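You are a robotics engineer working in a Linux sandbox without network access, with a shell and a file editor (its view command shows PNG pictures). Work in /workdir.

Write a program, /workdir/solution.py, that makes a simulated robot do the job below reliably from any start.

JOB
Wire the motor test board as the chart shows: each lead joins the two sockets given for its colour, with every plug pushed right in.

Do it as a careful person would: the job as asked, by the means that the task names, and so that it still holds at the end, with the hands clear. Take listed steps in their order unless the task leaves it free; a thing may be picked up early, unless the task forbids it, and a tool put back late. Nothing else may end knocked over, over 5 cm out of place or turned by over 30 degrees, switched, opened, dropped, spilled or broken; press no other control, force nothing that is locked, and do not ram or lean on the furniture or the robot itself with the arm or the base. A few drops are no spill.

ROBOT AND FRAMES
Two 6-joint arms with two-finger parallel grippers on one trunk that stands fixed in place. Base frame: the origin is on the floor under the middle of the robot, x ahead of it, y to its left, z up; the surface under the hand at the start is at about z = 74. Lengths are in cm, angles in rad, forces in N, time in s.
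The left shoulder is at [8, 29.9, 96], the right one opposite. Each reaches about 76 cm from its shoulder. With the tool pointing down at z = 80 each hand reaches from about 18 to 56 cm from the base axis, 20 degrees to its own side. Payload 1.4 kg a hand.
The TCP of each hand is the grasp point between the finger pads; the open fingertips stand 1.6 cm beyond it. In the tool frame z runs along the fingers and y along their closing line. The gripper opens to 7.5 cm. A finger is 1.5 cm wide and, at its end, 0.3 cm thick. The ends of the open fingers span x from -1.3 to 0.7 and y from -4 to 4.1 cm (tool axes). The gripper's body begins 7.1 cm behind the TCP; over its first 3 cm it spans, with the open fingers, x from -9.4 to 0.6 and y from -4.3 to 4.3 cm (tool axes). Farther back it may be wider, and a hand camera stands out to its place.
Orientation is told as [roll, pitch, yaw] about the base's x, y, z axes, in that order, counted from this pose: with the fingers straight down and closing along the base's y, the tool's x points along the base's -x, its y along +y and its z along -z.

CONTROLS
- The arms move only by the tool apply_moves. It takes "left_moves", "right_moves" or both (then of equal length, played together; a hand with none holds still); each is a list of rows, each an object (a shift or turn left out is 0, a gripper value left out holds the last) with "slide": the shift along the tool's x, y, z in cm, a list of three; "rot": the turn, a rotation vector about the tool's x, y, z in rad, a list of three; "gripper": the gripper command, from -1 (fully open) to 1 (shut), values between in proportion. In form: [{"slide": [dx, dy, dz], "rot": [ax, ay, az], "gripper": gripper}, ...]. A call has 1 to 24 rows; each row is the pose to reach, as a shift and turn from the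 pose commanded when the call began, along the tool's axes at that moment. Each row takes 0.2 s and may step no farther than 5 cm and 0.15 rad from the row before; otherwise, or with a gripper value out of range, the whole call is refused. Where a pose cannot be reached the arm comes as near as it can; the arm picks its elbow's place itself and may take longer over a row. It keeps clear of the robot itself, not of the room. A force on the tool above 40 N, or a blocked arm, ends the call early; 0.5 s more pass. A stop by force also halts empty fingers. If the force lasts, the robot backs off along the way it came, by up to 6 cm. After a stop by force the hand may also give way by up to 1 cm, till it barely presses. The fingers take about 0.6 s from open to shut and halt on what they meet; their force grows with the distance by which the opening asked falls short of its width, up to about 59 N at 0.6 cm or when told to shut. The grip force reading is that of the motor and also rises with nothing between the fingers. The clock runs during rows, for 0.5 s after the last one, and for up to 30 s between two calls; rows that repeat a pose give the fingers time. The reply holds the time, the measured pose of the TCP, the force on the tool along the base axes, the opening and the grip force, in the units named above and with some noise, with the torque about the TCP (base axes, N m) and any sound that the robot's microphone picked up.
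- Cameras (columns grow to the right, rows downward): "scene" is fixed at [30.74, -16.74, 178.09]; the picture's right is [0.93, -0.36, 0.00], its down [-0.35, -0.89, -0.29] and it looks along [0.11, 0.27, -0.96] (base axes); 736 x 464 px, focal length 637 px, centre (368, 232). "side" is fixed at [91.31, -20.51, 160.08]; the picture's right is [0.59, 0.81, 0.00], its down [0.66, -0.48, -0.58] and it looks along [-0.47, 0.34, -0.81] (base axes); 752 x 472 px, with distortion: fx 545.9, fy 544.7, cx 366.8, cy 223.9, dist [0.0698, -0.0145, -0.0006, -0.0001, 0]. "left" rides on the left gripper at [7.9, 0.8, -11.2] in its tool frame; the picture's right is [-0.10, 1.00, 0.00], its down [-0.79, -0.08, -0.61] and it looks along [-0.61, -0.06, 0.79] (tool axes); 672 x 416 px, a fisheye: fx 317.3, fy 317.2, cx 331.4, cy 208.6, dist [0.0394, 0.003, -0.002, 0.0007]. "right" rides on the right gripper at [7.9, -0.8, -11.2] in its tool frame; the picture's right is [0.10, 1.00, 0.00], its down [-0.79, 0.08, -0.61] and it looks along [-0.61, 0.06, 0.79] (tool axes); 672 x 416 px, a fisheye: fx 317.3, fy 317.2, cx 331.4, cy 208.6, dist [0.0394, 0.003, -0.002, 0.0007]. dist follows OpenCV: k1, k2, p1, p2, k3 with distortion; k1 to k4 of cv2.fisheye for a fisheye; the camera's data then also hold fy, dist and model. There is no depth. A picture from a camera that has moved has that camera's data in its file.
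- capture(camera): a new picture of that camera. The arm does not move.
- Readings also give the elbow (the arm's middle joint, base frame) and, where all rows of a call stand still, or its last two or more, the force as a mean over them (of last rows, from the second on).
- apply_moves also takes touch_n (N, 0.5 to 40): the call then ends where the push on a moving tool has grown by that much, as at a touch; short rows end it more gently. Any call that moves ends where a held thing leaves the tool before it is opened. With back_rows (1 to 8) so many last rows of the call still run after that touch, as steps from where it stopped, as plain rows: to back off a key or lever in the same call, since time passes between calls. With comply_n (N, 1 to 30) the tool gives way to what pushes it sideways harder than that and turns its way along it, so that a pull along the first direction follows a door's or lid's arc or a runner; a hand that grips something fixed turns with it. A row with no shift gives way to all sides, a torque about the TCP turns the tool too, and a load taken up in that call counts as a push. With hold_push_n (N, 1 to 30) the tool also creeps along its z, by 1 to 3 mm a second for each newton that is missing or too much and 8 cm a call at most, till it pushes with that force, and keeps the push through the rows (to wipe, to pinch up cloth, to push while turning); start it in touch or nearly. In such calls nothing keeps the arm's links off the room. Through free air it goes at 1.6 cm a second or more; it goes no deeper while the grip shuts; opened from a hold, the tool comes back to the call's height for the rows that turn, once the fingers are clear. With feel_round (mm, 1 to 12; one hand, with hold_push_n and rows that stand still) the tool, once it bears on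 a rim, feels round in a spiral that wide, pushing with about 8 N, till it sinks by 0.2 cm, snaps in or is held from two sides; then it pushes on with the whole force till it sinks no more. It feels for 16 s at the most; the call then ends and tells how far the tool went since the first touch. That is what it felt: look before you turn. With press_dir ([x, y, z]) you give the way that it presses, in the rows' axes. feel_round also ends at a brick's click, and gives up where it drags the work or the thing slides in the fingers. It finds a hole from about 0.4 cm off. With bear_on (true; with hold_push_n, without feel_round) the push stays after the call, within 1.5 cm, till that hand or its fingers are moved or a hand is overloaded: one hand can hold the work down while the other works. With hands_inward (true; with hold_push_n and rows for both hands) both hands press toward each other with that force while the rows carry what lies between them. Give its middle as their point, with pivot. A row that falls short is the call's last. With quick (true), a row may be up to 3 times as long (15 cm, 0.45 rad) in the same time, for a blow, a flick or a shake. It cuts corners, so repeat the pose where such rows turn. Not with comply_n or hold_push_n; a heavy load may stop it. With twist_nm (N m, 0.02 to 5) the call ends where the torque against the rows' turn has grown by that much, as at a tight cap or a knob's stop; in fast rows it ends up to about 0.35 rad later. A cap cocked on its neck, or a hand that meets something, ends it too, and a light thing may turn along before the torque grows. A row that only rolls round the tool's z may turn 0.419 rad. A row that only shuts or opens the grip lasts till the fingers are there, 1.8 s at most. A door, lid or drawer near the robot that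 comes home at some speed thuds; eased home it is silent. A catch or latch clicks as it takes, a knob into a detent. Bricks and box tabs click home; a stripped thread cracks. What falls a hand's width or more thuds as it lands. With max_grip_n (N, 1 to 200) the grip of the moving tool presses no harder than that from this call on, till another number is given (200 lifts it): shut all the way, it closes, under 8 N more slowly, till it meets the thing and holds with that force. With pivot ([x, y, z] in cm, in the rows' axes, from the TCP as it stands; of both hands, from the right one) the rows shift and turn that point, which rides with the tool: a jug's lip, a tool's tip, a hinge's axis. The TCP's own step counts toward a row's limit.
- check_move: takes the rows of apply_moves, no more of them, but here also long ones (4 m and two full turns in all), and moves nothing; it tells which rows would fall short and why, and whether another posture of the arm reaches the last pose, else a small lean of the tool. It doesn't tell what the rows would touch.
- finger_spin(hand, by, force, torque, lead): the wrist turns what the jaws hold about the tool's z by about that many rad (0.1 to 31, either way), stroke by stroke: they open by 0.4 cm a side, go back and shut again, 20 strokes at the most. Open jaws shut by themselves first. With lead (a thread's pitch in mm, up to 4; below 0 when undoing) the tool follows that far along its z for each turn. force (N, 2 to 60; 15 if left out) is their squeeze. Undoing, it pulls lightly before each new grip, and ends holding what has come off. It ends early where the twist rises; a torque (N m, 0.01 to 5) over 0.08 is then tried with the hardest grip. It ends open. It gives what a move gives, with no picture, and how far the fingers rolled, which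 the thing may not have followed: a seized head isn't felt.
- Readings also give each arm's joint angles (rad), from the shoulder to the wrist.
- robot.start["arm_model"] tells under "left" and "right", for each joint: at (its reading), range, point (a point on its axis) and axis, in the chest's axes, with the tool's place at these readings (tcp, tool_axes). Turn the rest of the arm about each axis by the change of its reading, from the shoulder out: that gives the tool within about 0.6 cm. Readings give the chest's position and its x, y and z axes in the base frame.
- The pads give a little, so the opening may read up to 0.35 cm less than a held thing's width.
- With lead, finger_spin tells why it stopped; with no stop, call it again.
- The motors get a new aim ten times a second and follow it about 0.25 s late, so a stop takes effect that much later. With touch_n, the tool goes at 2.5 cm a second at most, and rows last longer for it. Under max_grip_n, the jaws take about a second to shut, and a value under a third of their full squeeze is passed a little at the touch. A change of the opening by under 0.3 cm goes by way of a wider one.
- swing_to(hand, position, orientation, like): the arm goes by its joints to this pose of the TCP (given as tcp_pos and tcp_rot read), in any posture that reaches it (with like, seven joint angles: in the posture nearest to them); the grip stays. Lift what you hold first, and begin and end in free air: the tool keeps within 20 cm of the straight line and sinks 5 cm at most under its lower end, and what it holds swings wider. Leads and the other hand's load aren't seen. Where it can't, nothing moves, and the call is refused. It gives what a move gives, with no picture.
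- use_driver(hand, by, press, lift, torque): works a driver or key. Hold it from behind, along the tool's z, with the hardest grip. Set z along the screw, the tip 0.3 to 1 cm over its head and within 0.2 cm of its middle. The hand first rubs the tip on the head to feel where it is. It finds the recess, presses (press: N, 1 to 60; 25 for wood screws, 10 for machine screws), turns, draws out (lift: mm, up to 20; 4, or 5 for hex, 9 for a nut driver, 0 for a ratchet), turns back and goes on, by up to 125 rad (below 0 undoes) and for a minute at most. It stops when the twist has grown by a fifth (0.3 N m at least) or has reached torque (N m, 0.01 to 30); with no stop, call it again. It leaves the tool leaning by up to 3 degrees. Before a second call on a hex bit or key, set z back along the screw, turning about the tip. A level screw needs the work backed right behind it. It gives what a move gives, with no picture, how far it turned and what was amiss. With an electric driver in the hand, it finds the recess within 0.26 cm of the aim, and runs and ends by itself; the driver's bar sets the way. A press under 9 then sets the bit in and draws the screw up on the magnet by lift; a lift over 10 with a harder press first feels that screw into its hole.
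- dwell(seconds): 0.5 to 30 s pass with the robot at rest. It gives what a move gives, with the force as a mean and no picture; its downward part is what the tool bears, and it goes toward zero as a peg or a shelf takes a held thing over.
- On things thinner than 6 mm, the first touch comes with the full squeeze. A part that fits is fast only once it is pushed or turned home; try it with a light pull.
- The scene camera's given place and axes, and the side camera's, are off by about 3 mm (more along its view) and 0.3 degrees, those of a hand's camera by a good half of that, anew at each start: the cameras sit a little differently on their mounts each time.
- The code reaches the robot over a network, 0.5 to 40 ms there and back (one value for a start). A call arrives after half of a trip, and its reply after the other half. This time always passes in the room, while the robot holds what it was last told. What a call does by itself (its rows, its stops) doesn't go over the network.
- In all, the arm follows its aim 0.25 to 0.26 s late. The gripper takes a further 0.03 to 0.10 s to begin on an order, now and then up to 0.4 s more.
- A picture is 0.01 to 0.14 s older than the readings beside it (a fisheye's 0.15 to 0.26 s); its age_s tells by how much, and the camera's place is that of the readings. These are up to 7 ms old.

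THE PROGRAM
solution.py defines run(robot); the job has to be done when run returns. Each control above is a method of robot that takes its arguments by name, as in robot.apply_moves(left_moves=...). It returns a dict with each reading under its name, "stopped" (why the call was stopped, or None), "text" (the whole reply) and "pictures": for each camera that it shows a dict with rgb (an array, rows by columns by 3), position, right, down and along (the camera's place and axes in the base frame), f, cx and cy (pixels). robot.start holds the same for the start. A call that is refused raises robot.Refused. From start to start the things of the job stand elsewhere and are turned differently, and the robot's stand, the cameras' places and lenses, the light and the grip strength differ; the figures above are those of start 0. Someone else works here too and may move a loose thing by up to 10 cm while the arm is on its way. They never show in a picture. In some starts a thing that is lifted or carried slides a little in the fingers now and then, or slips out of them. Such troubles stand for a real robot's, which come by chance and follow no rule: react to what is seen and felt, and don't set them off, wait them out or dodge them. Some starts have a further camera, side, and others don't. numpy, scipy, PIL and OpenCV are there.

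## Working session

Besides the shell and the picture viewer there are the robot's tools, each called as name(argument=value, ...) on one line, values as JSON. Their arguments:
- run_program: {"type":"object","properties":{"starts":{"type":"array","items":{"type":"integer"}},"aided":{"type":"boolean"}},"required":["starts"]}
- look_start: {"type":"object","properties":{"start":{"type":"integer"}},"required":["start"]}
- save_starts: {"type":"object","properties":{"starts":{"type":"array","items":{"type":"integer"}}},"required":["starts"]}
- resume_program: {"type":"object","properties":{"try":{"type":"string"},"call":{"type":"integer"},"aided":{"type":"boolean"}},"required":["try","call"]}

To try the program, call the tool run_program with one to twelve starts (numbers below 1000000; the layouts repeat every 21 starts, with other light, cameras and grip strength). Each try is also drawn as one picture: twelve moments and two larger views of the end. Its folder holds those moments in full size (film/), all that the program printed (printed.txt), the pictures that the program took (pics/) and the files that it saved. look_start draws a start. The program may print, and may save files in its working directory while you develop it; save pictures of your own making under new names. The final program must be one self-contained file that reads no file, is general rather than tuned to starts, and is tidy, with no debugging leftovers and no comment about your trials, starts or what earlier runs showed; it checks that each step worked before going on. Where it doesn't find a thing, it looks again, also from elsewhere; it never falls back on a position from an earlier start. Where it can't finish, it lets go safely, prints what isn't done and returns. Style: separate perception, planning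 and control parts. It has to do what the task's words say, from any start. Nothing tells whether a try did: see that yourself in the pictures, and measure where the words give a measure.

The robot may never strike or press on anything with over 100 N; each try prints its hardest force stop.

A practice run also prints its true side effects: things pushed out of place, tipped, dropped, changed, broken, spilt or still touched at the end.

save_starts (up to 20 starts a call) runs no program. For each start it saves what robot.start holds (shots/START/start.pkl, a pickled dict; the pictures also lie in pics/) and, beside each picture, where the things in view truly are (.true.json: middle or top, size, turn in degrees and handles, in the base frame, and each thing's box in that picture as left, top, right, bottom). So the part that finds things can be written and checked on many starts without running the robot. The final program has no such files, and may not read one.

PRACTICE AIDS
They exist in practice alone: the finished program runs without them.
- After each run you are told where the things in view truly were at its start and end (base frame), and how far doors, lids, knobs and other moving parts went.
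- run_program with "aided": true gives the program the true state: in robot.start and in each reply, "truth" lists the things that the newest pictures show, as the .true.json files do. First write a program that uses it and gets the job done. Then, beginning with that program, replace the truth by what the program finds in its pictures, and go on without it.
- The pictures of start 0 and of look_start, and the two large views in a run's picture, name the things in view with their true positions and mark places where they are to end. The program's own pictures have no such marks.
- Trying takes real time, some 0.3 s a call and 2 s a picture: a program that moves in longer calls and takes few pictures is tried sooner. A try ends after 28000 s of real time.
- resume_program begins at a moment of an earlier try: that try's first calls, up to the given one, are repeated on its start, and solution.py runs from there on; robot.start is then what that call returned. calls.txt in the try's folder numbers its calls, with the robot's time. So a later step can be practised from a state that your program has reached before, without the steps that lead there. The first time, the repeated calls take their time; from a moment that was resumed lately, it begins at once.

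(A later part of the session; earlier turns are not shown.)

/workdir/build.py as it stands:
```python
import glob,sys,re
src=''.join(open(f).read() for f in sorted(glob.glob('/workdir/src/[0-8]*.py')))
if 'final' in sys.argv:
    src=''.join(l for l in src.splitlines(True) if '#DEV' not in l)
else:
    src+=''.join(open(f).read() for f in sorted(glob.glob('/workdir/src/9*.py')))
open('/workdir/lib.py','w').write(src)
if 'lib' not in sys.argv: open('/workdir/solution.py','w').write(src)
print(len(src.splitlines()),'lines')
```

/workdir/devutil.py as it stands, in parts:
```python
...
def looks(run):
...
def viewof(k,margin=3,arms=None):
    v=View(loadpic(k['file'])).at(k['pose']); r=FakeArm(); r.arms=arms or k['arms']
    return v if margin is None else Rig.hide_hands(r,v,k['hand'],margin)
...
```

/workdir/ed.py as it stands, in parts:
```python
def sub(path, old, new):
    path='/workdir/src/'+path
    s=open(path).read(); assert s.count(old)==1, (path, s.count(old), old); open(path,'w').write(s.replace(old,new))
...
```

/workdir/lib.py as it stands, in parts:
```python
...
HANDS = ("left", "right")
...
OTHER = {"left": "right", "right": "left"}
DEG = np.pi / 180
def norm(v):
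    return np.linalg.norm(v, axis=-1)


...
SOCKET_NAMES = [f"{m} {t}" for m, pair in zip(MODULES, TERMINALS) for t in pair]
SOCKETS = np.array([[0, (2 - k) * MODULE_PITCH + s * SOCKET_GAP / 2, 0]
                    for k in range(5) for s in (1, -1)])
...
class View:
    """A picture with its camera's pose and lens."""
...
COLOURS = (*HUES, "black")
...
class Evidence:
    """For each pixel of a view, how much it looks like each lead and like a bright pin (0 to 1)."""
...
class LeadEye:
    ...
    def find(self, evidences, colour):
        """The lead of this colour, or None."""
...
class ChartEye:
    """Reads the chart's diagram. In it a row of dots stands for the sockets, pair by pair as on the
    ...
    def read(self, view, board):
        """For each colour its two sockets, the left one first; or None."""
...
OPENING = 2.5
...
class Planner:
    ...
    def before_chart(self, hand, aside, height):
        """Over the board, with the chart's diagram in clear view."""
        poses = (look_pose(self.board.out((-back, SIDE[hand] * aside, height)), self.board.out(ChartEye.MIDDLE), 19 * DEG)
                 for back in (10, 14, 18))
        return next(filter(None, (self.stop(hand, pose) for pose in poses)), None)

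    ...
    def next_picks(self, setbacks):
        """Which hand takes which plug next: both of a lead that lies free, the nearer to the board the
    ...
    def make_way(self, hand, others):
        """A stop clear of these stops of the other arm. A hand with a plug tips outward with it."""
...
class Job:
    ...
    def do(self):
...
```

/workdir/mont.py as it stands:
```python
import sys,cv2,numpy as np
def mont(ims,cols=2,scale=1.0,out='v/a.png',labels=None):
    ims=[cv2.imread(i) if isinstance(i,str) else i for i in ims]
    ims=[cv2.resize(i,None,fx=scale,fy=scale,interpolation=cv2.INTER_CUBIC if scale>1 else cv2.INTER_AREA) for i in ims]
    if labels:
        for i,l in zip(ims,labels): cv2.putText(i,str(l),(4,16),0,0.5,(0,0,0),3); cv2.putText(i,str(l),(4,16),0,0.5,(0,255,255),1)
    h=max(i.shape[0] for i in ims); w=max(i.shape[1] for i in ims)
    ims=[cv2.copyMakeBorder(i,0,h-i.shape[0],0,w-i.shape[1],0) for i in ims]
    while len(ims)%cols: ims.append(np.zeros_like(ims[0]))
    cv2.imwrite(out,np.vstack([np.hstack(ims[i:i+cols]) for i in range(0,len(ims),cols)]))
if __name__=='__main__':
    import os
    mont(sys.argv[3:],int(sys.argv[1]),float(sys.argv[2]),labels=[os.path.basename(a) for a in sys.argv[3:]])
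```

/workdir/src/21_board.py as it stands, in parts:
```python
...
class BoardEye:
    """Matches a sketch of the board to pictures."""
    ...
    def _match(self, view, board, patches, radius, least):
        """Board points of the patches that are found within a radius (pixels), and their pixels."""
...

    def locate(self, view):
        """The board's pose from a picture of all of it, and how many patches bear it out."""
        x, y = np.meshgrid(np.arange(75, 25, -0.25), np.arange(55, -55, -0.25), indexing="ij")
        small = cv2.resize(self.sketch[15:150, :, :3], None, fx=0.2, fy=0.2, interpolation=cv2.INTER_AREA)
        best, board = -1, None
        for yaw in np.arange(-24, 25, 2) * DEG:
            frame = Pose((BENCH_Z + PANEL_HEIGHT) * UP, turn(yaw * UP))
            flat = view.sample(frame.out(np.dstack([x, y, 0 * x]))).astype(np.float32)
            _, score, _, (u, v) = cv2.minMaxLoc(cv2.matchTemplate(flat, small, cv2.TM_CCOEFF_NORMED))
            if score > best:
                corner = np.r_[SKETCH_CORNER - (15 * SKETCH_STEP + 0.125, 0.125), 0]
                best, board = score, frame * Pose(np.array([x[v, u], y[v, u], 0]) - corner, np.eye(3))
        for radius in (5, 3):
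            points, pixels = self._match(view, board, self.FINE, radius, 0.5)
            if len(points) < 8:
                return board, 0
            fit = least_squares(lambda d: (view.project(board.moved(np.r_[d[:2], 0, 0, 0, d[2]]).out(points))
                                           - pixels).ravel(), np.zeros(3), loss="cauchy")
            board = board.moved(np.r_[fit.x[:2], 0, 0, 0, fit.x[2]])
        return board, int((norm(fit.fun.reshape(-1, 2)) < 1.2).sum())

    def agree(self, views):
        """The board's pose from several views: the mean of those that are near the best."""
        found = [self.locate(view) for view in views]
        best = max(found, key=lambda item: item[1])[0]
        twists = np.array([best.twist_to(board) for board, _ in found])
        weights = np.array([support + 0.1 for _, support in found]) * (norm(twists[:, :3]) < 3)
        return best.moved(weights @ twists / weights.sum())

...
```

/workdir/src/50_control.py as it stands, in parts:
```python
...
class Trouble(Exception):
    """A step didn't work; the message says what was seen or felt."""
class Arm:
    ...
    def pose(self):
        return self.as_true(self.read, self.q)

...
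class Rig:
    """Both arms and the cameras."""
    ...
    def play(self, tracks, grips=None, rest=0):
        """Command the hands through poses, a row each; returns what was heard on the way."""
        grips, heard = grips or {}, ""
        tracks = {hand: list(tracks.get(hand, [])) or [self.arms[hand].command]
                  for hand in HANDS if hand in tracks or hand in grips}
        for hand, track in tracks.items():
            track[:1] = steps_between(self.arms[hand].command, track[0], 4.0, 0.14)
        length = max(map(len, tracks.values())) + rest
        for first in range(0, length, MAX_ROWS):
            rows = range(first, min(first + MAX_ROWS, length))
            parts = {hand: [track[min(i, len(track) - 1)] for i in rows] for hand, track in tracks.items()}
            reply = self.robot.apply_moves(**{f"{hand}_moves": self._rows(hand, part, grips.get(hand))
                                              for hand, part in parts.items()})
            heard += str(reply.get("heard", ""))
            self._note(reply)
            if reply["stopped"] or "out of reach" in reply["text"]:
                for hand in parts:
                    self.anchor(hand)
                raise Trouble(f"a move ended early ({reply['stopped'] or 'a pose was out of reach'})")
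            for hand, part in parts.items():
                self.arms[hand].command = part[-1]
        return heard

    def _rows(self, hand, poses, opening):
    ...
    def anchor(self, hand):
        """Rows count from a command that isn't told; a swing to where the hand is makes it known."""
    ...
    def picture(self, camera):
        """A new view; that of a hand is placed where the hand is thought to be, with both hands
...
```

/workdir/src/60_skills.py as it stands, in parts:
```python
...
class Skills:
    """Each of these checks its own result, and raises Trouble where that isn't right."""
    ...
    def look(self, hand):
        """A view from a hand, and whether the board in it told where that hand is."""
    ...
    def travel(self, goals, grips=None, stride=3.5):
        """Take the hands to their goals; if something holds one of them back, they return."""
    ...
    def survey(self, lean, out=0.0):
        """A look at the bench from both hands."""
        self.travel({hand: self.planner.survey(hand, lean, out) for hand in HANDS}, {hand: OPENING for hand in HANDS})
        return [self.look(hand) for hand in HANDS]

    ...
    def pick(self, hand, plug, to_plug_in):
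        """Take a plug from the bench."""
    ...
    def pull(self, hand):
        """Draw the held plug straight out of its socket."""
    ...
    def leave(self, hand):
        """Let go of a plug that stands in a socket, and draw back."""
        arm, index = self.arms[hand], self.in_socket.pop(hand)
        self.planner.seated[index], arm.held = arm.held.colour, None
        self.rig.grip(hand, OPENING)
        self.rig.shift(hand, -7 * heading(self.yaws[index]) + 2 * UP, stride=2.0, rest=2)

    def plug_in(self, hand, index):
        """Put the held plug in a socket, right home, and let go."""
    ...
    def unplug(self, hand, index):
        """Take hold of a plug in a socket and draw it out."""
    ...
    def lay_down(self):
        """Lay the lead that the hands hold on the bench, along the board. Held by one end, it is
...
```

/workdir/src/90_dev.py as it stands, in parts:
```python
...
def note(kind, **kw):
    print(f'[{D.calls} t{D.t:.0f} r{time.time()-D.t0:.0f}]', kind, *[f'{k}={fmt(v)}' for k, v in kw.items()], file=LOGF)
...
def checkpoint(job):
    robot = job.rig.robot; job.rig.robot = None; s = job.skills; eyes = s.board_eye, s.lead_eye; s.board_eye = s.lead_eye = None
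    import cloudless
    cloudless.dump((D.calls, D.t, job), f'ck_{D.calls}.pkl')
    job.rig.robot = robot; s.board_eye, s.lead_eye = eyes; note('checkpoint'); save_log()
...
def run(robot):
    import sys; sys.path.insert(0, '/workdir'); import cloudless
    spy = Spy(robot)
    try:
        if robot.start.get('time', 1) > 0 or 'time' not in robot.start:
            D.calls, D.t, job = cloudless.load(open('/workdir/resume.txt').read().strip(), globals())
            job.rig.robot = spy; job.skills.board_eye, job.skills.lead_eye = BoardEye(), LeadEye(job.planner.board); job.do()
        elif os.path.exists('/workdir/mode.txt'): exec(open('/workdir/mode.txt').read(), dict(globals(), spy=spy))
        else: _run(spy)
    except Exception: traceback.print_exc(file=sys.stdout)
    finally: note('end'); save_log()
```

```bash
cd /workdir; cat src/30_kinematics.py; cat ed.py devutil.py nt.sh; ls runs; cat runs/020*/notes.txt | cut -c1-200 | head -60
```

```text
# ----------------------------------------------------------------------------------------------
# The arms: kinematics and the error of their readings
# ----------------------------------------------------------------------------------------------

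JOINTS = [0, 1, 3, 4, 5, 6]
HAND_BALLS = np.array([(1.7, 0, 2.2, 1.3), (-0.3, 0, 0.3, 2), (-1.5, 0, -2.8, 3), (-1.8, 2, -7.5, 3.4), (-1.8, -2, -7.5, 3.4),
                       (-6.8, 2, -7.5, 3.4), (-6.8, -2, -7.5, 3.4), (-4.4, 0, -13, 4), (3, 0, -12, 2),
                       (*CAMERA_IN_TOOL, 2.5)])
# How far each joint gives, in rad / N m: in all, and without its motor reading it.
JOINT_GIVE = 1 / np.array([330.0, 400.0, 380.0, 11.3, 11.3, 10.0])
UNREAD_GIVE = np.array([0, 0, 0, 1, 1, 1]) / 72.0


class Chain:
    """Forward and inverse kinematics of one arm, as its motors tell them."""

    def __init__(self, model, chest):
        self.rest = np.array(model["at"])[JOINTS]
        self.low, self.high = np.array(model["range"])[JOINTS].T
        self.points = chest.out(np.array(model["point"])[JOINTS])
        self.axes = unit(np.array(model["axis"])[JOINTS]) @ chest.R.T
        self.tool = chest * Pose(model["tcp"], orthonormal(np.array(model["tool_axes"]).T))

    def frames(self, q):
        """The tool's pose, and a point and the axis of each joint."""
        R, t = np.eye(3), np.zeros(3)
        points, axes = np.empty((6, 3)), np.empty((6, 3))
        for j in range(6):
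            points[j], axes[j] = R @ self.points[j] + t, R @ self.axes[j]
            step = turn(self.axes[j] * (q[j] - self.rest[j]))
            t = t + R @ (self.points[j] - step @ self.points[j])
            R = R @ step
        return Pose(t, R) * self.tool, points, axes

    def forward(self, q):
        return self.frames(q)[0]

    def jacobian(self, q, point=np.zeros(3)):
        """Of a point given in the tool frame."""
        tool, points, axes = self.frames(q)
        return np.vstack([cross(axes, tool.out(point) - points).T, axes.T])

    def inverse(self, goal, q, margin=0.0):
        """Joint angles near q that reach the goal, and by how much they miss it."""
        q, weight = np.array(q, float), np.array([1, 1, 1, 20, 20, 20])
        for _ in range(40):
            tool, points, axes = self.frames(q)
            error = np.r_[goal.p - tool.p, cv2.Rodrigues(goal.R @ tool.R.T)[0].ravel()] * weight
            if norm(error) < 0.004:
                break
            J = np.vstack([cross(axes, tool.p - points).T, 20 * axes.T])
            step = np.linalg.solve(J.T @ J + 0.5 * np.eye(6), J.T @ error)
            new = np.clip(q + step * min(1, 0.5 / np.abs(step).max()),
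                          self.low + margin, self.high - margin)
            if np.abs(new - q).max() < 1e-5:
                break
            q = new
        return q, norm(error)

    def posture(self, goal, margin=0.08):
        """Elbow-up joint angles for the goal, clear of the joints' ends, or None."""
        wrist = goal.out([-4.4, 0, -18]) - self.points[0]
        for bends in ((0.6, 1.5, 0.6), (0.0, 2.5, -0.4)):
            q = np.array([np.arctan2(wrist[1], wrist[0]) * self.axes[0, 2], *bends, 1.57, 0.0])
            tool, _, axes = self.frames(q)
            q[5] = np.clip(turn_of(goal.R @ tool.R.T) @ axes[5], -1.9, 1.9)
            q, miss = self.inverse(goal, q, margin)
            if miss < 0.05 and q[2] > 0.35:
                return q
        return None

    def skeleton(self, q):
        """Balls (centres, radii) that hold the arm and its hand."""
        tool, points, _ = self.frames(q)
        links = [a + (b - a) * t for a, b in ((points[1], points[2]), (points[2], points[3]))
                 for t in (0.25, 0.5, 0.75, 1.0)]
        return (np.vstack([links, points[4], tool.out(HAND_BALLS[:, :3])]),
                np.r_[[4.5] * 7, 5.4, 5.7, HAND_BALLS[:, 3]])


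class Calibration:
    """Learns from looks at the board where a tool truly is for given motor readings."""

    NOISE = np.array([0.15] * 3 + [0.006] * 3)

    def __init__(self, chain):
        self.chain = chain
        self.spread = np.r_[[0.01] * 3, [0.04] * 3, [0.01] * 2, [0.03] * 3, [0.5] * 3, [0.5] * 3,
                            [0.01] * 3]
        self.normal = np.diag(self.spread ** -2.0)
        self.evidence = np.zeros(len(self.spread))
        self.weights = np.zeros(len(self.spread))
        self.latest = None

    def _basis(self, q):
        """Tool twists of joint offsets, of sag under gravity, and of base and tool offsets."""
        tool, points, axes = self.chain.frames(q)
        J = np.vstack([cross(axes, tool.p - points).T, axes.T])
        lever = cross(tool.out([-4.0, 0, -10.0]) - points, -UP)
        load = np.einsum("ij,ij->i", lever, axes) / np.array([1, 40, 30, 12, 8, 2])
        offsets = np.zeros((6, 9))
        offsets[:3, :3], offsets[:3, 3:6], offsets[3:, 6:] = np.eye(3), tool.R, tool.R
        return np.hstack([J, (J * load)[:, 1:], offsets])

    def add(self, q, twist):
        A = self._basis(q)
        self.normal += A.T @ (A / self.NOISE[:, None] ** 2)
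        self.evidence += A.T @ (twist / self.NOISE ** 2)
        self.weights = np.linalg.solve(self.normal, self.evidence)
        self.latest = (np.array(q), twist - A @ self.weights)

    def twist(self, q):
        """From the pose as read to the true one; the latest look counts fully near its posture."""
        twist = self._basis(q) @ self.weights
        if self.latest is not None:
            twist = twist + self.latest[1] * np.exp(-(norm(q - self.latest[0]) / 0.6) ** 2)
        return twist
def sub(path, old, new):
    path='/workdir/src/'+path
    s=open(path).read(); assert s.count(old)==1, (path, s.count(old), old); open(path,'w').write(s.replace(old,new))
def between(path, a, b, new):
    path='/workdir/src/'+path
    s=open(path).read(); i=s.index(a); j=s.index(b,i+1) if b else len(s); open(path,'w').write(s[:i]+new+s[j:])
import sys; sys.path.insert(0,'/workdir')
from lib import *
import pickle,time,json,glob,os
from mont import mont
np.set_printoptions(precision=3,suppress=True,linewidth=200)
def loadpic(png):
    j=json.load(open(png[:-4]+'.json')); j['rgb']=cv2.imread(png)[...,::-1]; return j
def hide_own(view,pic,tool,opening):
    for s in (1,-1):
        f=finger_points(opening,s)
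        for k in range(0,len(f)-4,4): view.hide(tool.out(f[k:k+8]))
    view.hide(tool.out(list(itertools.product((-9.4,0.7),(-5.5,5.5),(-7.1,-10)))))
def readpose(d,h): return Pose(d[h+'_tcp_pos'],Rotation.from_euler('xyz',d[h+'_tcp_rot']).as_matrix()@TOOL_DOWN)
def bgr(v): return np.ascontiguousarray(v.rgb[...,::-1])
def trueplugs(things):
    "colour, body centre, axis"
    out=[]
    for t in things:
        if t['name'].endswith(' plug'):
            c=t['name'].split()[0]; p=np.array(t['centre']); L=[u for u in things if u['name']==c+' test lead']
            a=None
            if L:
                C=np.array(L[0]['corners']); e=C[np.argmin(np.abs(norm(C-p)-2.5))]
                if abs(norm(e-p)-2.5)<.3: a=unit(p-e)
            out.append((c,p-(0.4*a if a is not None else 0),a))
    return out
def shot(s):
    d=pickle.load(open(f'/workdir/shots/{s}/start.pkl','rb')); th={}
    for f in glob.glob(f'/workdir/shots/{s}/pics/*.true.json'):
        for t in json.load(open(f))['things']: th[(t['name'],tuple(t['centre']))]=t
    return d,list(th.values())
def fixedviews():
    for s,(bp,vs,tp) in pickle.load(open('/workdir/v/fixed.pkl','rb')).items():
        V={}
        for c,(pic,p,R,hid) in vs.items():
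            v=View(pic); v.pose=Pose(p,R); v.hidden=hid; V[c]=v
        yield s,Pose(bp,np.eye(3)),V,tp
class FakeArm: pass
def looks(run):
    "each look of a run: dict with view (as fixed), hand, arms, truth"
    d=glob.glob(f'/workdir/runs/{run}*')[0]; L=pickle.load(open(d+'/log.pkl','rb'))
    files=[f for f in sorted(glob.glob(d+'/pics/*.png'),key=lambda f:int(os.path.basename(f).split('_')[0])) if not os.path.basename(f).startswith('000')]
    caps=[e[1] for e in L if e[0]=='call' and e[2]=='capture']; fn=dict(zip(caps,files[-len(caps):] if len(files)>len(caps) else files)); out={}
    for e in L:
        if e[0]=='look' and e[1] in fn:
            _,n,hand,pose,fixed,arms,seated,board,truth=e; A={}
            for h,(p,R,o,held,q,rp,rR) in arms.items():
                a=FakeArm(); a.pose=Pose(p,R); a.opening=o; a.held=held and Plug(*held); a.q=q; a.read=Pose(rp,rR); A[h]=a
            out[n]=dict(n=n,file=fn[n],hand=hand,pose=Pose(*pose),fixed=fixed,arms=A,seated=seated,board=Pose(*board),truth=truth)
    return L,out
def viewof(k,margin=3,arms=None):
    v=View(loadpic(k['file'])).at(k['pose']); r=FakeArm(); r.arms=arms or k['arms']
    return v if margin is None else Rig.hide_hands(r,v,k['hand'],margin)
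def draw_outline(plug,k=4,w=45,h=65):
    eyes,fr=plug.dev; ims=[]
    for e in eyes:
        c=e.view.project(fr.out([.5,0,0])).astype(int); im=bgr(e.view).copy(); im[e.view.hidden]=im[e.view.hidden]*.8+(40,0,0)
        im=cv2.copyMakeBorder(im,h,h,w,w,0)[max(c[1],0):c[1]+2*h,max(c[0],0):c[0]+2*w]; im=cv2.resize((255*(im/255)**.7).astype(np.uint8),None,fx=k,fy=k,interpolation=cv2.INTER_CUBIC)
        for u in e.view.project(fr.out(e.points.reshape(-1,3))): cv2.circle(im,tuple(((u-c+(w,h)+.5)*k-.5).round().astype(int).tolist()),1,(255,0,255),-1)
        ims.append(im)
    return ims
#!/bin/bash
# nt.sh run [pattern to drop]
grep -v "${2:- push \| tip \| found }" runs/$1*/notes.txt | cut -c1-${3:-190}
003_start0
004_start0
005_start0
006_start0
007_start0
008_start0
009_start0
010_start0
011_start0
012_start0
013_start0
014_start0
014_start1
015_start0
016_start0
017_start22
017_start24
017_start30
017_start31
017_start32
017_start34
017_start36
017_start40
018_start10
018_start13
018_start19
018_start3
018_start37
018_start9
019_start0
020_start0
[213 t289 r295] checkpoint
[219 t296 r306] found red [ 32.9 -11.5  74.6]h-95 s0.87 e[ 0.1 -0.2  0. ] | [33.7 25.6 74.6]h92 s0.85 e[ 0.1 -0.2  0. ]
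[219 t296 r306] found blue [31.4 31.6 74.6]h85 s0.82 e[ 0.1 -0.3  0. ] | [28.6 -5.5 74.6]h-94 s0.68 e[ 0.1 -0.3  0. ]
[219 t296 r306] next picks={'left': 'red', 'right': 'red'}
[221 t302 r311] close red [33.7 25.6 74.6]h92 s0.90 e[ 0.  -0.2  0. ]
[223 t305 r312] grasp grasp=[30  0  0] error=[ 0.07  0.06  0.02 -0.   -0.   -0.01]
[224 t306 r313] held opening=1.12 centre=[ 0.05 -0.08  1.32] axis=[ 0.86 -0.    0.5 ]
[228 t311 r322] look right doubt=1.2 n=9 d=[0. 0. 0.] a=[0. 0. 0.]
[228 t311 r322] close red [ 32.9 -11.9  74.6]h-93 s0.91 e[ 0.1 -0.3  0. ]
[232 t316 r325] grasp grasp=[30  0  0] error=[-0.08  0.01 -0.01  0.01  0.    0.01]
[233 t317 r326] held opening=1.1 centre=[ 0.1  -0.08  1.25] axis=[0.87 0.   0.5 ]
[235 t322 r335] travel force f=[0.89 5.04]
[238 t322 r339] look right doubt=1.2 n=9 d=[0. 0. 0.] a=[0. 0. 0.]
[238 t322 r339] inhand left s=0.5 parts=[0.5  0.71] dtip=[ 0.07 -0.08 -0.07] tip=[ 2.8  -0.08  2.8 ] pitch=28.8 tilt=1.56 truth=(array([ 0.13, -0.24,  0.01]), 2)
[245 t329 r353] tip 0 est=[-0.06 -0.11  0.7 ] truth=([54.4, 32.7, 81.4], 0)
[246 t330 r355] tip 0 est=[-0.04  0.06  0.2 ] truth=([54.5, 32.8, 80.9], 0)
[247 t332 r357] push F=[-4.2 -0.3  5.3] felt=[-4.6  0.6  5.3] tip=[ 0.18  0.07 -0.17] rot=[ 0.1 -0.5  0.1] heard= truth=([54.6, 32.8, 80.5], 0)
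[248 t337 r366] push F=[ 3.6 -0.1 -3.1] felt=[ 2.7  0.  -3.1] tip=[ 0.03 -0.03 -0.58] rot=[0.2 0.3 0.2] heard= truth=([54.5, 32.8, 80.1], 1)
[249 t338 r367] push F=[-3.8  0.   1.2] felt=[-2.7  0.4  1.2] tip=[ 0.01  0.08 -0.55] rot=[0.1 0.1 0.4] heard= truth=([54.5, 32.8, 80.2], 0)
[250 t340 r370] push F=[-3.4 -0.9  3.6] felt=[-2.7 -0.6  3.6] tip=[ 0.05  0.08 -0.74] rot=[-0.1 -0.3 -0.1] heard= truth=([54.5, 32.8, 80.0], 0)
[251 t341 r372] push F=[-0.7 -0.2  3.9] felt=[0.4 0.6 3.9] tip=[ 0.19  0.06 -0.84] rot=[ 0.  -0.5 -0.2] heard= truth=([54.5, 32.8, 79.8], 0)
[252 t342 r374] push F=[-0.9 -0.4  6.6] felt=[-0.5 -0.4  6.6] tip=[ 0.24  0.12 -0.87] rot=[-0.  -0.5 -0.1] heard= truth=([54.5, 32.8, 79.7], 1)
[253 t344 r376] push F=[-1.6 -0.4  8.2] felt=[-0.2  0.4  8.2] tip=[ 0.28  0.12 -1.09] rot=[ 0.1 -0.4 -0.2] heard= truth=([54.5, 32.8, 79.4], 1)
[254 t345 r379] push F=[ 0.4 -0.8  8.3] felt=[ 1.  -0.4  8.3] tip=[ 0.31  0.13 -1.26] rot=[ 0.2 -0.4 -0.1] heard=snap truth=([54.5, 32.8, 79.2], 1)
[255 t346 r380] push F=[-7.7 -0.4 15.1] felt=[-4.2  1.2 15.1] tip=[ 0.35  0.21 -1.43] rot=[ 0.3 -0.3  0.1] heard=snap truth=([54.5, 32.8, 79.1], 1)
[258 t350 r388] push F=[-6.6 -0.8  4.6] felt=[-4.1 -0.   4.6] tip=[ 0.04  0.12 -1.62] rot=[0.1 0.6 0.2] heard=snap truth=([54.5, 32.8, 79.1], 1)
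[260 t353 r392] SEAT 0 red truth=([54.5, 32.8, 79.1], 0)
[266 t360 r405] inhand right s=0.5 parts=[0.58 0.5 ] dtip=[ 0.09 -0.08 -0.01] tip=[ 2.87 -0.08  2.79] pitch=29.48 tilt=1.29 truth=(array([ 0.09, -0.21, -0.04]), 2)
[275 t369 r421] tip 2 est=[0.06 0.21 1.02] truth=([54.6, 23.4, 81.8], 0)
[277 t371 r423] look right doubt=1.2 n=9 d=[0. 0. 0.] a=[0. 0. 0.]
[277 t371 r423] tip 2 est=[-0.05  0.05  0.55] truth=([54.5, 23.3, 81.3], 1)
[278 t372 r425] tip 2 est=[-0.02 -0.06  0.32] truth=([54.5, 23.2, 81.1], 0)
[279 t373 r426] push F=[-1.8 -2.4  0.6] felt=[-0.9 -1.6  0.6] tip=[-0.09 -0.17 -0.12] rot=[-0.1 -0.   0. ] heard= truth=([54.5, 23.2, 80.8], 0)
[280 t374 r428] push F=[3.1 5.3 0.4] felt=[1.6 2.8 0.4] tip=[ 0.04  0.05 -0.21] rot=[ 1.  -0.6  0.4] heard= truth=([54.5, 23.1, 80.5], 0)
[281 t376 r429] push F=[1.1 1.1 0.7] felt=[0.6 0.4 0.7] tip=[-0.11  0.13 -0.47] rot=[ 0.2 -0.   0.2] heard= truth=([54.5, 23.2, 80.4], 1)
[282 t377 r430] push F=[-1.1 -1.6  0.9] felt=[-0.3 -0.9  0.9] tip=[-0.12 -0.   -0.69] rot=[0.  0.1 0.1] heard= truth=([54.5, 23.2, 80.3], 1)
[283 t378 r431] push F=[1.  1.5 3. ] felt=[0.1 0.2 3. ] tip=[-0.01  0.11 -0.71] rot=[ 0.4 -0.1  0.2] heard= truth=([54.5, 23.2, 80.1], 0)
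[284 t379 r432] push F=[-1.2 -1.2  2.7] felt=[-0.1 -0.4  2.7] tip=[-0.09  0.06 -1.01] rot=[-0.1  0.2  0.1] heard= truth=([54.5, 23.2, 80.0], 1)
[285 t380 r434] push F=[-1.8 -2.5  3.8] felt=[-0.5 -0.4  3.8] tip=[-0.08  0.09 -1.27] rot=[0.1 0.2 0.1] heard= truth=([54.5, 23.2, 79.7], 1)
[286 t382 r435] push F=[-1.4 -1.9  5.4] felt=[-0.8 -0.1  5.4] tip=[-0.05  0.12 -1.33] rot=[-0.   0.1 -0.1] heard= truth=([54.5, 23.2, 79.6], 1)
[287 t383 r436] push F=[-1.9 -2.4  7.3] felt=[-0.9 -0.7  7.3] tip=[-0.03  0.16 -1.45] rot=[-0.  -0.1 -0.3] heard= truth=([54.5, 23.2, 79.5], 1)
[288 t384 r438] push F=[0.6 0.7 8.5] felt=[0.9 1.3 8.5] tip=[ 0.    0.17 -1.51] rot=[ 0.6 -0.4 -0. ] heard= truth=([54.5, 23.2, 79.5], 0)
[289 t386 r439] push F=[-0.2 -0.3  8.4] felt=[0.9 0.8 8.4] tip=[-0.04  0.19 -1.84] rot=[ 0.2 -0.1  0.2] heard=snap truth=([54.5, 23.2, 79.2], 1)
[290 t387 r441] push F=[-0.9 -1.4  9.8] felt=[ 0.  -0.2  9.8] tip=[-0.08  0.18 -2.02] rot=[ 0.3 -0.1  0.2] heard=snap truth=([54.5, 23.2, 79.1], 0)
[291 t388 r442] push F=[-0.2  0.1 11.9] felt=[ 0.7  0.7 11.9] tip=[-0.06  0.31 -1.95] rot=[ 0.5 -0.3 -0.1] heard=snap truth=([54.5, 23.2, 79.1], 1)
[294 t393 r447] push F=[-3.9 -4.8  2.8] felt=[-2.4 -2.4  2.8] tip=[-0.08 -0.03 -1.88] rot=[-1.  -0.2 -0.5] heard=snap truth=([54.5, 23.2, 79.1], 1)
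[296 t397 r449] SEAT 2 red truth=([54.5, 23.2, 79.1], 1)
[296 t397 r449] checkpoint
[299 t400 r454] look right doubt=1.2 n=7 d=[0. 0. 0.] a=[0. 0. 0.]
[302 t403 r459] found blue [31.5 31.6 74.6]h86 s0.82 e[ 0.1 -0.3  0. ] | [28.6 -5.4 74.6]h-95 s0.67 e[ 0.1 -0.2  0. ]
[302 t403 r459] next picks={'left': 'blue', 'right': 'blue'}
[304 t408 r463] look left doubt=1.2 n=8 d=[0. 0. 0.] a=[0. 0. 0.]
[304 t408 r463] close blue [31.5 31.8 74.6]h86 s0.85 e[ 0.1 -0.1  0. ]
[306 t411 r464] grasp grasp=[30  0  0] error=[ 0.08 -0.01  0.08  0.   -0.   -0.  ]
[307 t412 r465] held opening=1.11 centre=[ 0.09 -0.08  1.35] axis=[ 0.87 -0.    0.5 ]
[311 t417 r474] look right doubt=0.6 n=5 d=[0. 0. 0.] a=[0. 0. 0.]
[311 t417 r474] close blue [28.6 -5.7 74.6]h-94 s0.89 e[ 0.2 -0.4  0. ]
[314 t421 r476] grasp grasp=[30  0  0] error=[-0.    0.06  0.18  0.   -0.    0.  ]
[315 t422 r477] held opening=1.09 centre=[ 0.06 -0.    1.5 ] axis=[0.87 0.   0.5 ]
[320 t428 r491] inhand left s=0.5 parts=[0.5  0.56] dtip=[-0.02 -0.06  0.02] tip=[ 2.75 -0.06  2.93] pitch=29.48 tilt=1.29 truth=(array([ 0.18, -0.27,  0.04]), 2)
```

View /workdir/start0/pics/000_scene.png

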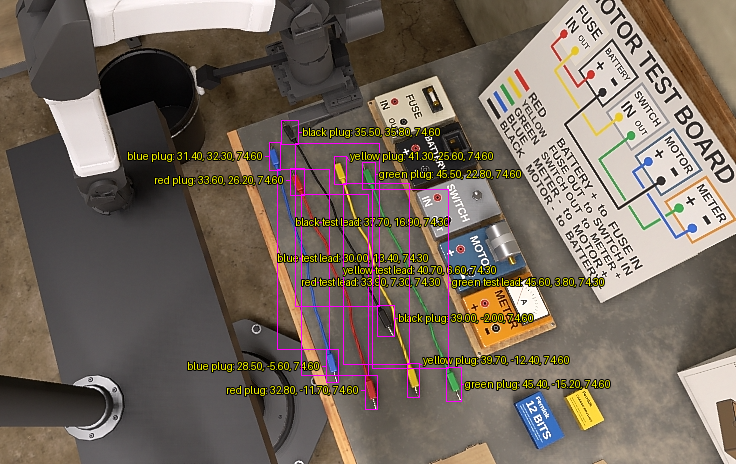

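```bash
cd /workdir; cat /tmp/c4.py; cat > /tmp/c5.py <<'E'
import sys; sys.path.insert(0,'/workdir')
from devutil import *
eye=ChartEye()
for run in ['017_start22','017_start24','017_start30','017_start31','017_start32','017_start34','017_start36','017_start40','018_start10','018_start13','018_start19','018_start3','018_start37','018_start9']:
    try: L,K=looks(run)
    except Exception as e: print(run,e); continue
    out=[]
    for n,k in list(K.items())[:6]:
        t=time.time(); r=eye.read(viewof(k),k['board']); out.append((n,k['hand'][0],r and ''.join(f'{c[0:3]}{a}{b}' for c,(a,b) in r.items())))
    print(run,out,round(time.time()-t,1))
E
python3 /tmp/c5.py
```

```text
import sys; sys.path.insert(0,'/workdir')
from devutil import *
E=ChartEye(); ims=[]; Bs=pickle.load(open('/workdir/v/boards.pkl','rb')); print(np.round(Bs,1)[:,:2].tolist())
for s in range(40):
    d,_=shot(s); v=View(d['pictures']['scene']); b=Pose(Bs[s%21],np.eye(3)); t=time.time(); r=E.read(v,b); t=time.time()-t
    print(s,r==CHART if r else None,'%.1f'%t,end=' | ')
    if not r:
        ink=E._ink(v,b); dots=E._dots(ink); im=(np.exp(-ink).clip(0,1)[...,::-1]*255).astype(np.uint8).copy()
        for y,x in dots: cv2.circle(im,(int(x),int(y)),7,(255,0,255),1)
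        ims.append(im)
while len(ims)%4: ims.append(0*ims[0])
cv2.imwrite('/workdir/v/a.png',cv2.resize(np.vstack([np.hstack(ims[i:i+4]) for i in range(0,len(ims),4)]),None,fx=.62,fy=.62,interpolation=cv2.INTER_AREA))
017_start22 [(4, 'l', None), (5, 'r', None)] 0.2
017_start24 [(4, 'l', None), (5, 'r', None)] 0.2
017_start30 [(4, 'l', None), (5, 'r', None)] 0.2
017_start31 [(4, 'l', None), (5, 'r', None)] 0.2
017_start32 [(4, 'l', None), (5, 'r', None)] 0.2
017_start34 [(4, 'l', None), (5, 'r', None)] 0.2
017_start36 [(4, 'l', None), (5, 'r', None)] 0.2
017_start40 [(4, 'l', None), (5, 'r', None)] 0.2
018_start10 [(4, 'l', None), (5, 'r', None), (7, 'l', None), (9, 'r', None)] 0.2
018_start13 [(4, 'l', None), (5, 'r', None), (7, 'l', None), (9, 'r', None)] 0.2
018_start19 [(4, 'l', None), (5, 'r', None), (7, 'l', None), (9, 'r', None)] 0.2
018_start3 [(4, 'l', None), (5, 'r', None), (7, 'l', None), (9, 'r', None)] 0.2
018_start37 [(4, 'l', None), (5, 'r', None), (7, 'l', None), (9, 'r', None)] 0.2
018_start9 [(4, 'l', None), (5, 'r', None), (7, 'l', None), (9, 'r', None)] 0.2
```

```bash
cd /workdir; cat > src/70_job.py <<'E'


# ----------------------------------------------------------------------------------------------
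# The job
# ----------------------------------------------------------------------------------------------

SURVEY_LEANS = (-7 * DEG, 14 * DEG)
MOST_SETBACKS = 14


class Job:
    """Find the board, read the chart, and wire lead after lead till none is left."""

    def __init__(self, robot):
        self.rig = Rig(robot)
        self.arms = self.rig.arms
        self.fixed_cameras = [camera for camera in robot.start["pictures"] if camera not in HANDS]
        self.skills = self.planner = None
        self.chart = None  # for each colour its two sockets, the left one first
        self.setbacks = Counter()
        self.colour = None  # of the lead in work

    def find_board(self):
        """Find the board with the fixed cameras; the hands' cameras have to bear that out."""
        eye = BoardEye()
        views = [View(self.rig.robot.start["pictures"][camera]) for camera in self.fixed_cameras]
        for hand in HANDS:
            self.rig.anchor(hand)
        for attempt in range(4):
            self.skills = Skills(self.rig, eye, eye.agree(views))
            self.planner = self.skills.planner
            note("board", board=self.planner.board.p)  #DEV
            looks = self.skills.survey(SURVEY_LEANS[1], 5.0 * attempt)
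            if any(placed for _, placed in looks):
                return
            views = [view for view, _ in looks] + [self.rig.picture(camera) for camera in self.fixed_cameras]
        raise Trouble("the board wasn't found")

    def chart_views(self):
        """Views of the chart, as they are needed: from the fixed cameras, then from the hands."""
        yield from map(self.rig.picture, self.fixed_cameras)
        for (aside, height), hand in itertools.product(((6, 24), (12, 20), (0, 28), (18, 26)), HANDS):
            stop = self.planner.before_chart(hand, aside, height)
            way = stop and self.planner.make_way(OTHER[hand], [stop])
            if way:
                self.skills.travel({hand: stop, OTHER[hand]: way})
                yield self.skills.look(hand)[0]

    def read_chart(self):
        readings = (ChartEye().read(view, self.planner.board) for view in self.chart_views())
        self.chart = next(filter(None, readings), None)
        if not self.chart:
            raise Trouble("the chart couldn't be read")
        for colour, sockets in self.chart.items():
            print(f"Chart: {colour} joins", " and ".join(SOCKET_NAMES[index] for index in sockets))

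    def unwired(self):
        seated = list(self.planner.seated.values()) if self.planner else []
        return [colour for colour in COLOURS if seated.count(colour) < 2]

    def check_sockets(self, looks):
        """Strike off the plugs whose sockets these looks show to be empty."""
        views = [view for view, placed in looks if placed]
        for index in self.skills.board_eye.empty_sockets(views, self.planner.board) & set(self.planner.seated):
            self.colour = self.planner.seated.pop(index)
            raise Trouble(f"the {self.colour} plug is no longer in {SOCKET_NAMES[index]}")

    def find_leads(self):
        """Find the leads that are still to be wired; look from elsewhere while one is missing."""
        evidences = []
        for out in (0.0, 9.0, -4.0):
            for lean in SURVEY_LEANS:
                looks = self.skills.survey(lean, out)
                self.check_sockets(looks)
                evidences += [Evidence(view, 40) for view, _ in looks]
            leads = {colour: self.skills.lead_eye.find(evidences, colour) for colour in self.unwired()}
            if all(lead and len(lead.plugs) == 2 for lead in leads.values()):
                break
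        self.planner.leads = {colour: lead for colour, lead in leads.items() if lead}

    def wire_next(self):
        self.find_leads()
        picks = self.planner.next_picks(self.setbacks)
        if not picks:
            raise Trouble("no lead was found that a hand can take")
        note("next", picks={hand: plug.colour for hand, plug in picks.items()})  #DEV
        for hand, plug in picks.items():
            self.colour = plug.colour
            self.skills.pick(hand, plug, len(picks) == 2)
        if len(picks) == 1:
            self.setbacks[self.colour] += 1
            return self.skills.lay_down()
        for hand, index in zip(HANDS, self.chart[self.colour]):
            self.skills.plug_in(hand, index)

    def clear_up(self):
        """After a setback: get the lead in work back on the bench, and both hands empty."""
        skills, seated = self.skills, self.planner.seated
        for hand, arm in self.arms.items():
            if arm.opening < 0.2 and hand in skills.in_socket:
                skills.leave(hand)
            elif arm.opening < 0.2:
                arm.held = None
            elif hand in skills.in_socket:
                skills.pull(hand)
        for colour in self.unwired():
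            for hand, index in zip(HANDS, self.chart[colour]):
                if index in seated:
                    skills.unplug(hand, index)
        if any(arm.held for arm in self.arms.values()):
            skills.lay_down()

    def wire_all(self):
        """It ends with the hands drawn back, on a look that shows no socket empty."""
        while sum(self.setbacks.values()) < MOST_SETBACKS:
            checkpoint(self)  #DEV
            try:
                self.clear_up()
                if not self.unwired():
                    return self.check_sockets(self.skills.survey(SURVEY_LEANS[1]))
                self.wire_next()
            except Trouble as trouble:
                print(f"Setback: {trouble}")
                note("TROUBLE", what=trouble)  #DEV
                self.setbacks[self.colour] += 1
        raise Trouble("there were too many setbacks")

    def give_up(self):
        """Lay down what the hands hold, let go and draw back, as far as each of these can be done."""
        for step in (self.skills.put_down, self.skills.let_go, self.skills.draw_back) if self.skills else ():
            try:
                step()
            except Trouble as trouble:
                print(f"Setback: {trouble}")


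def run(robot):
    job = Job(robot)
    try:
        job.find_board()
        job.read_chart()
        job.wire_all()
    except Trouble as trouble:
        print(f"Giving up: {trouble}")
        job.give_up()
    print(f"Not wired: {', '.join(job.unwired())}" if job.unwired() else "All five leads are wired.")
E
cat > /tmp/e.py <<'E'
import sys; sys.path.insert(0,'/workdir')
from ed import *
sub('21_board.py','''    def locate(self, view):''','''    def empty_sockets(self, views, board):
        """The sockets that one of these views shows plainly, with nothing in them."""
        patches = [(0, y, 0.9, 0.9) for y in SOCKETS[:, 1]]
        return {int(norm(SOCKETS - point).argmin()) for view in views
                for point in self._match(view, board, patches, 2, 0.8)[0]}

    def locate(self, view):''')
sub('50_control.py','''            reply = self.robot.apply_moves(**{f"{hand}_moves": self._rows(hand, part, grips.get(hand))
                                              for hand, part in parts.items()})
''','''            try:
                reply = self.robot.apply_moves(**{f"{hand}_moves": self._rows(hand, part, grips.get(hand))
                                                  for hand, part in parts.items()})
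            except self.robot.Refused as refusal:
                raise Trouble(f"a move was refused ({refusal})") from refusal
''')
open('/workdir/src/60_skills.py','a').write('''
    def put_down(self):
        """Lay down a lead that is in the air."""
        if any(arm.held for arm in self.arms.values()) and not self.in_socket:
            self.lay_down()

    def let_go(self):
        self.rig.play({}, {hand: OPENING for hand in HANDS}, rest=2)
        for arm in self.arms.values():
            arm.held = None

    def draw_back(self):
        self.travel({hand: self.planner.survey(hand) for hand in HANDS})
''')
sub('90_dev.py','job.do()','job.wire_all()')
E
python3 /tmp/e.py; python3 build.py; echo '{"limit":1100}' > opt.json
cat > mode.txt <<'E'
job=Job(spy); job.find_board()
for view in job.chart_views():
    r=ChartEye().read(view,job.planner.board); note('chart',r=r and ''.join(f'{c[0:3]}{a}{b}' for c,(a,b) in r.items()), p=view.pose.p)
E
```

```text
2045 lines
```

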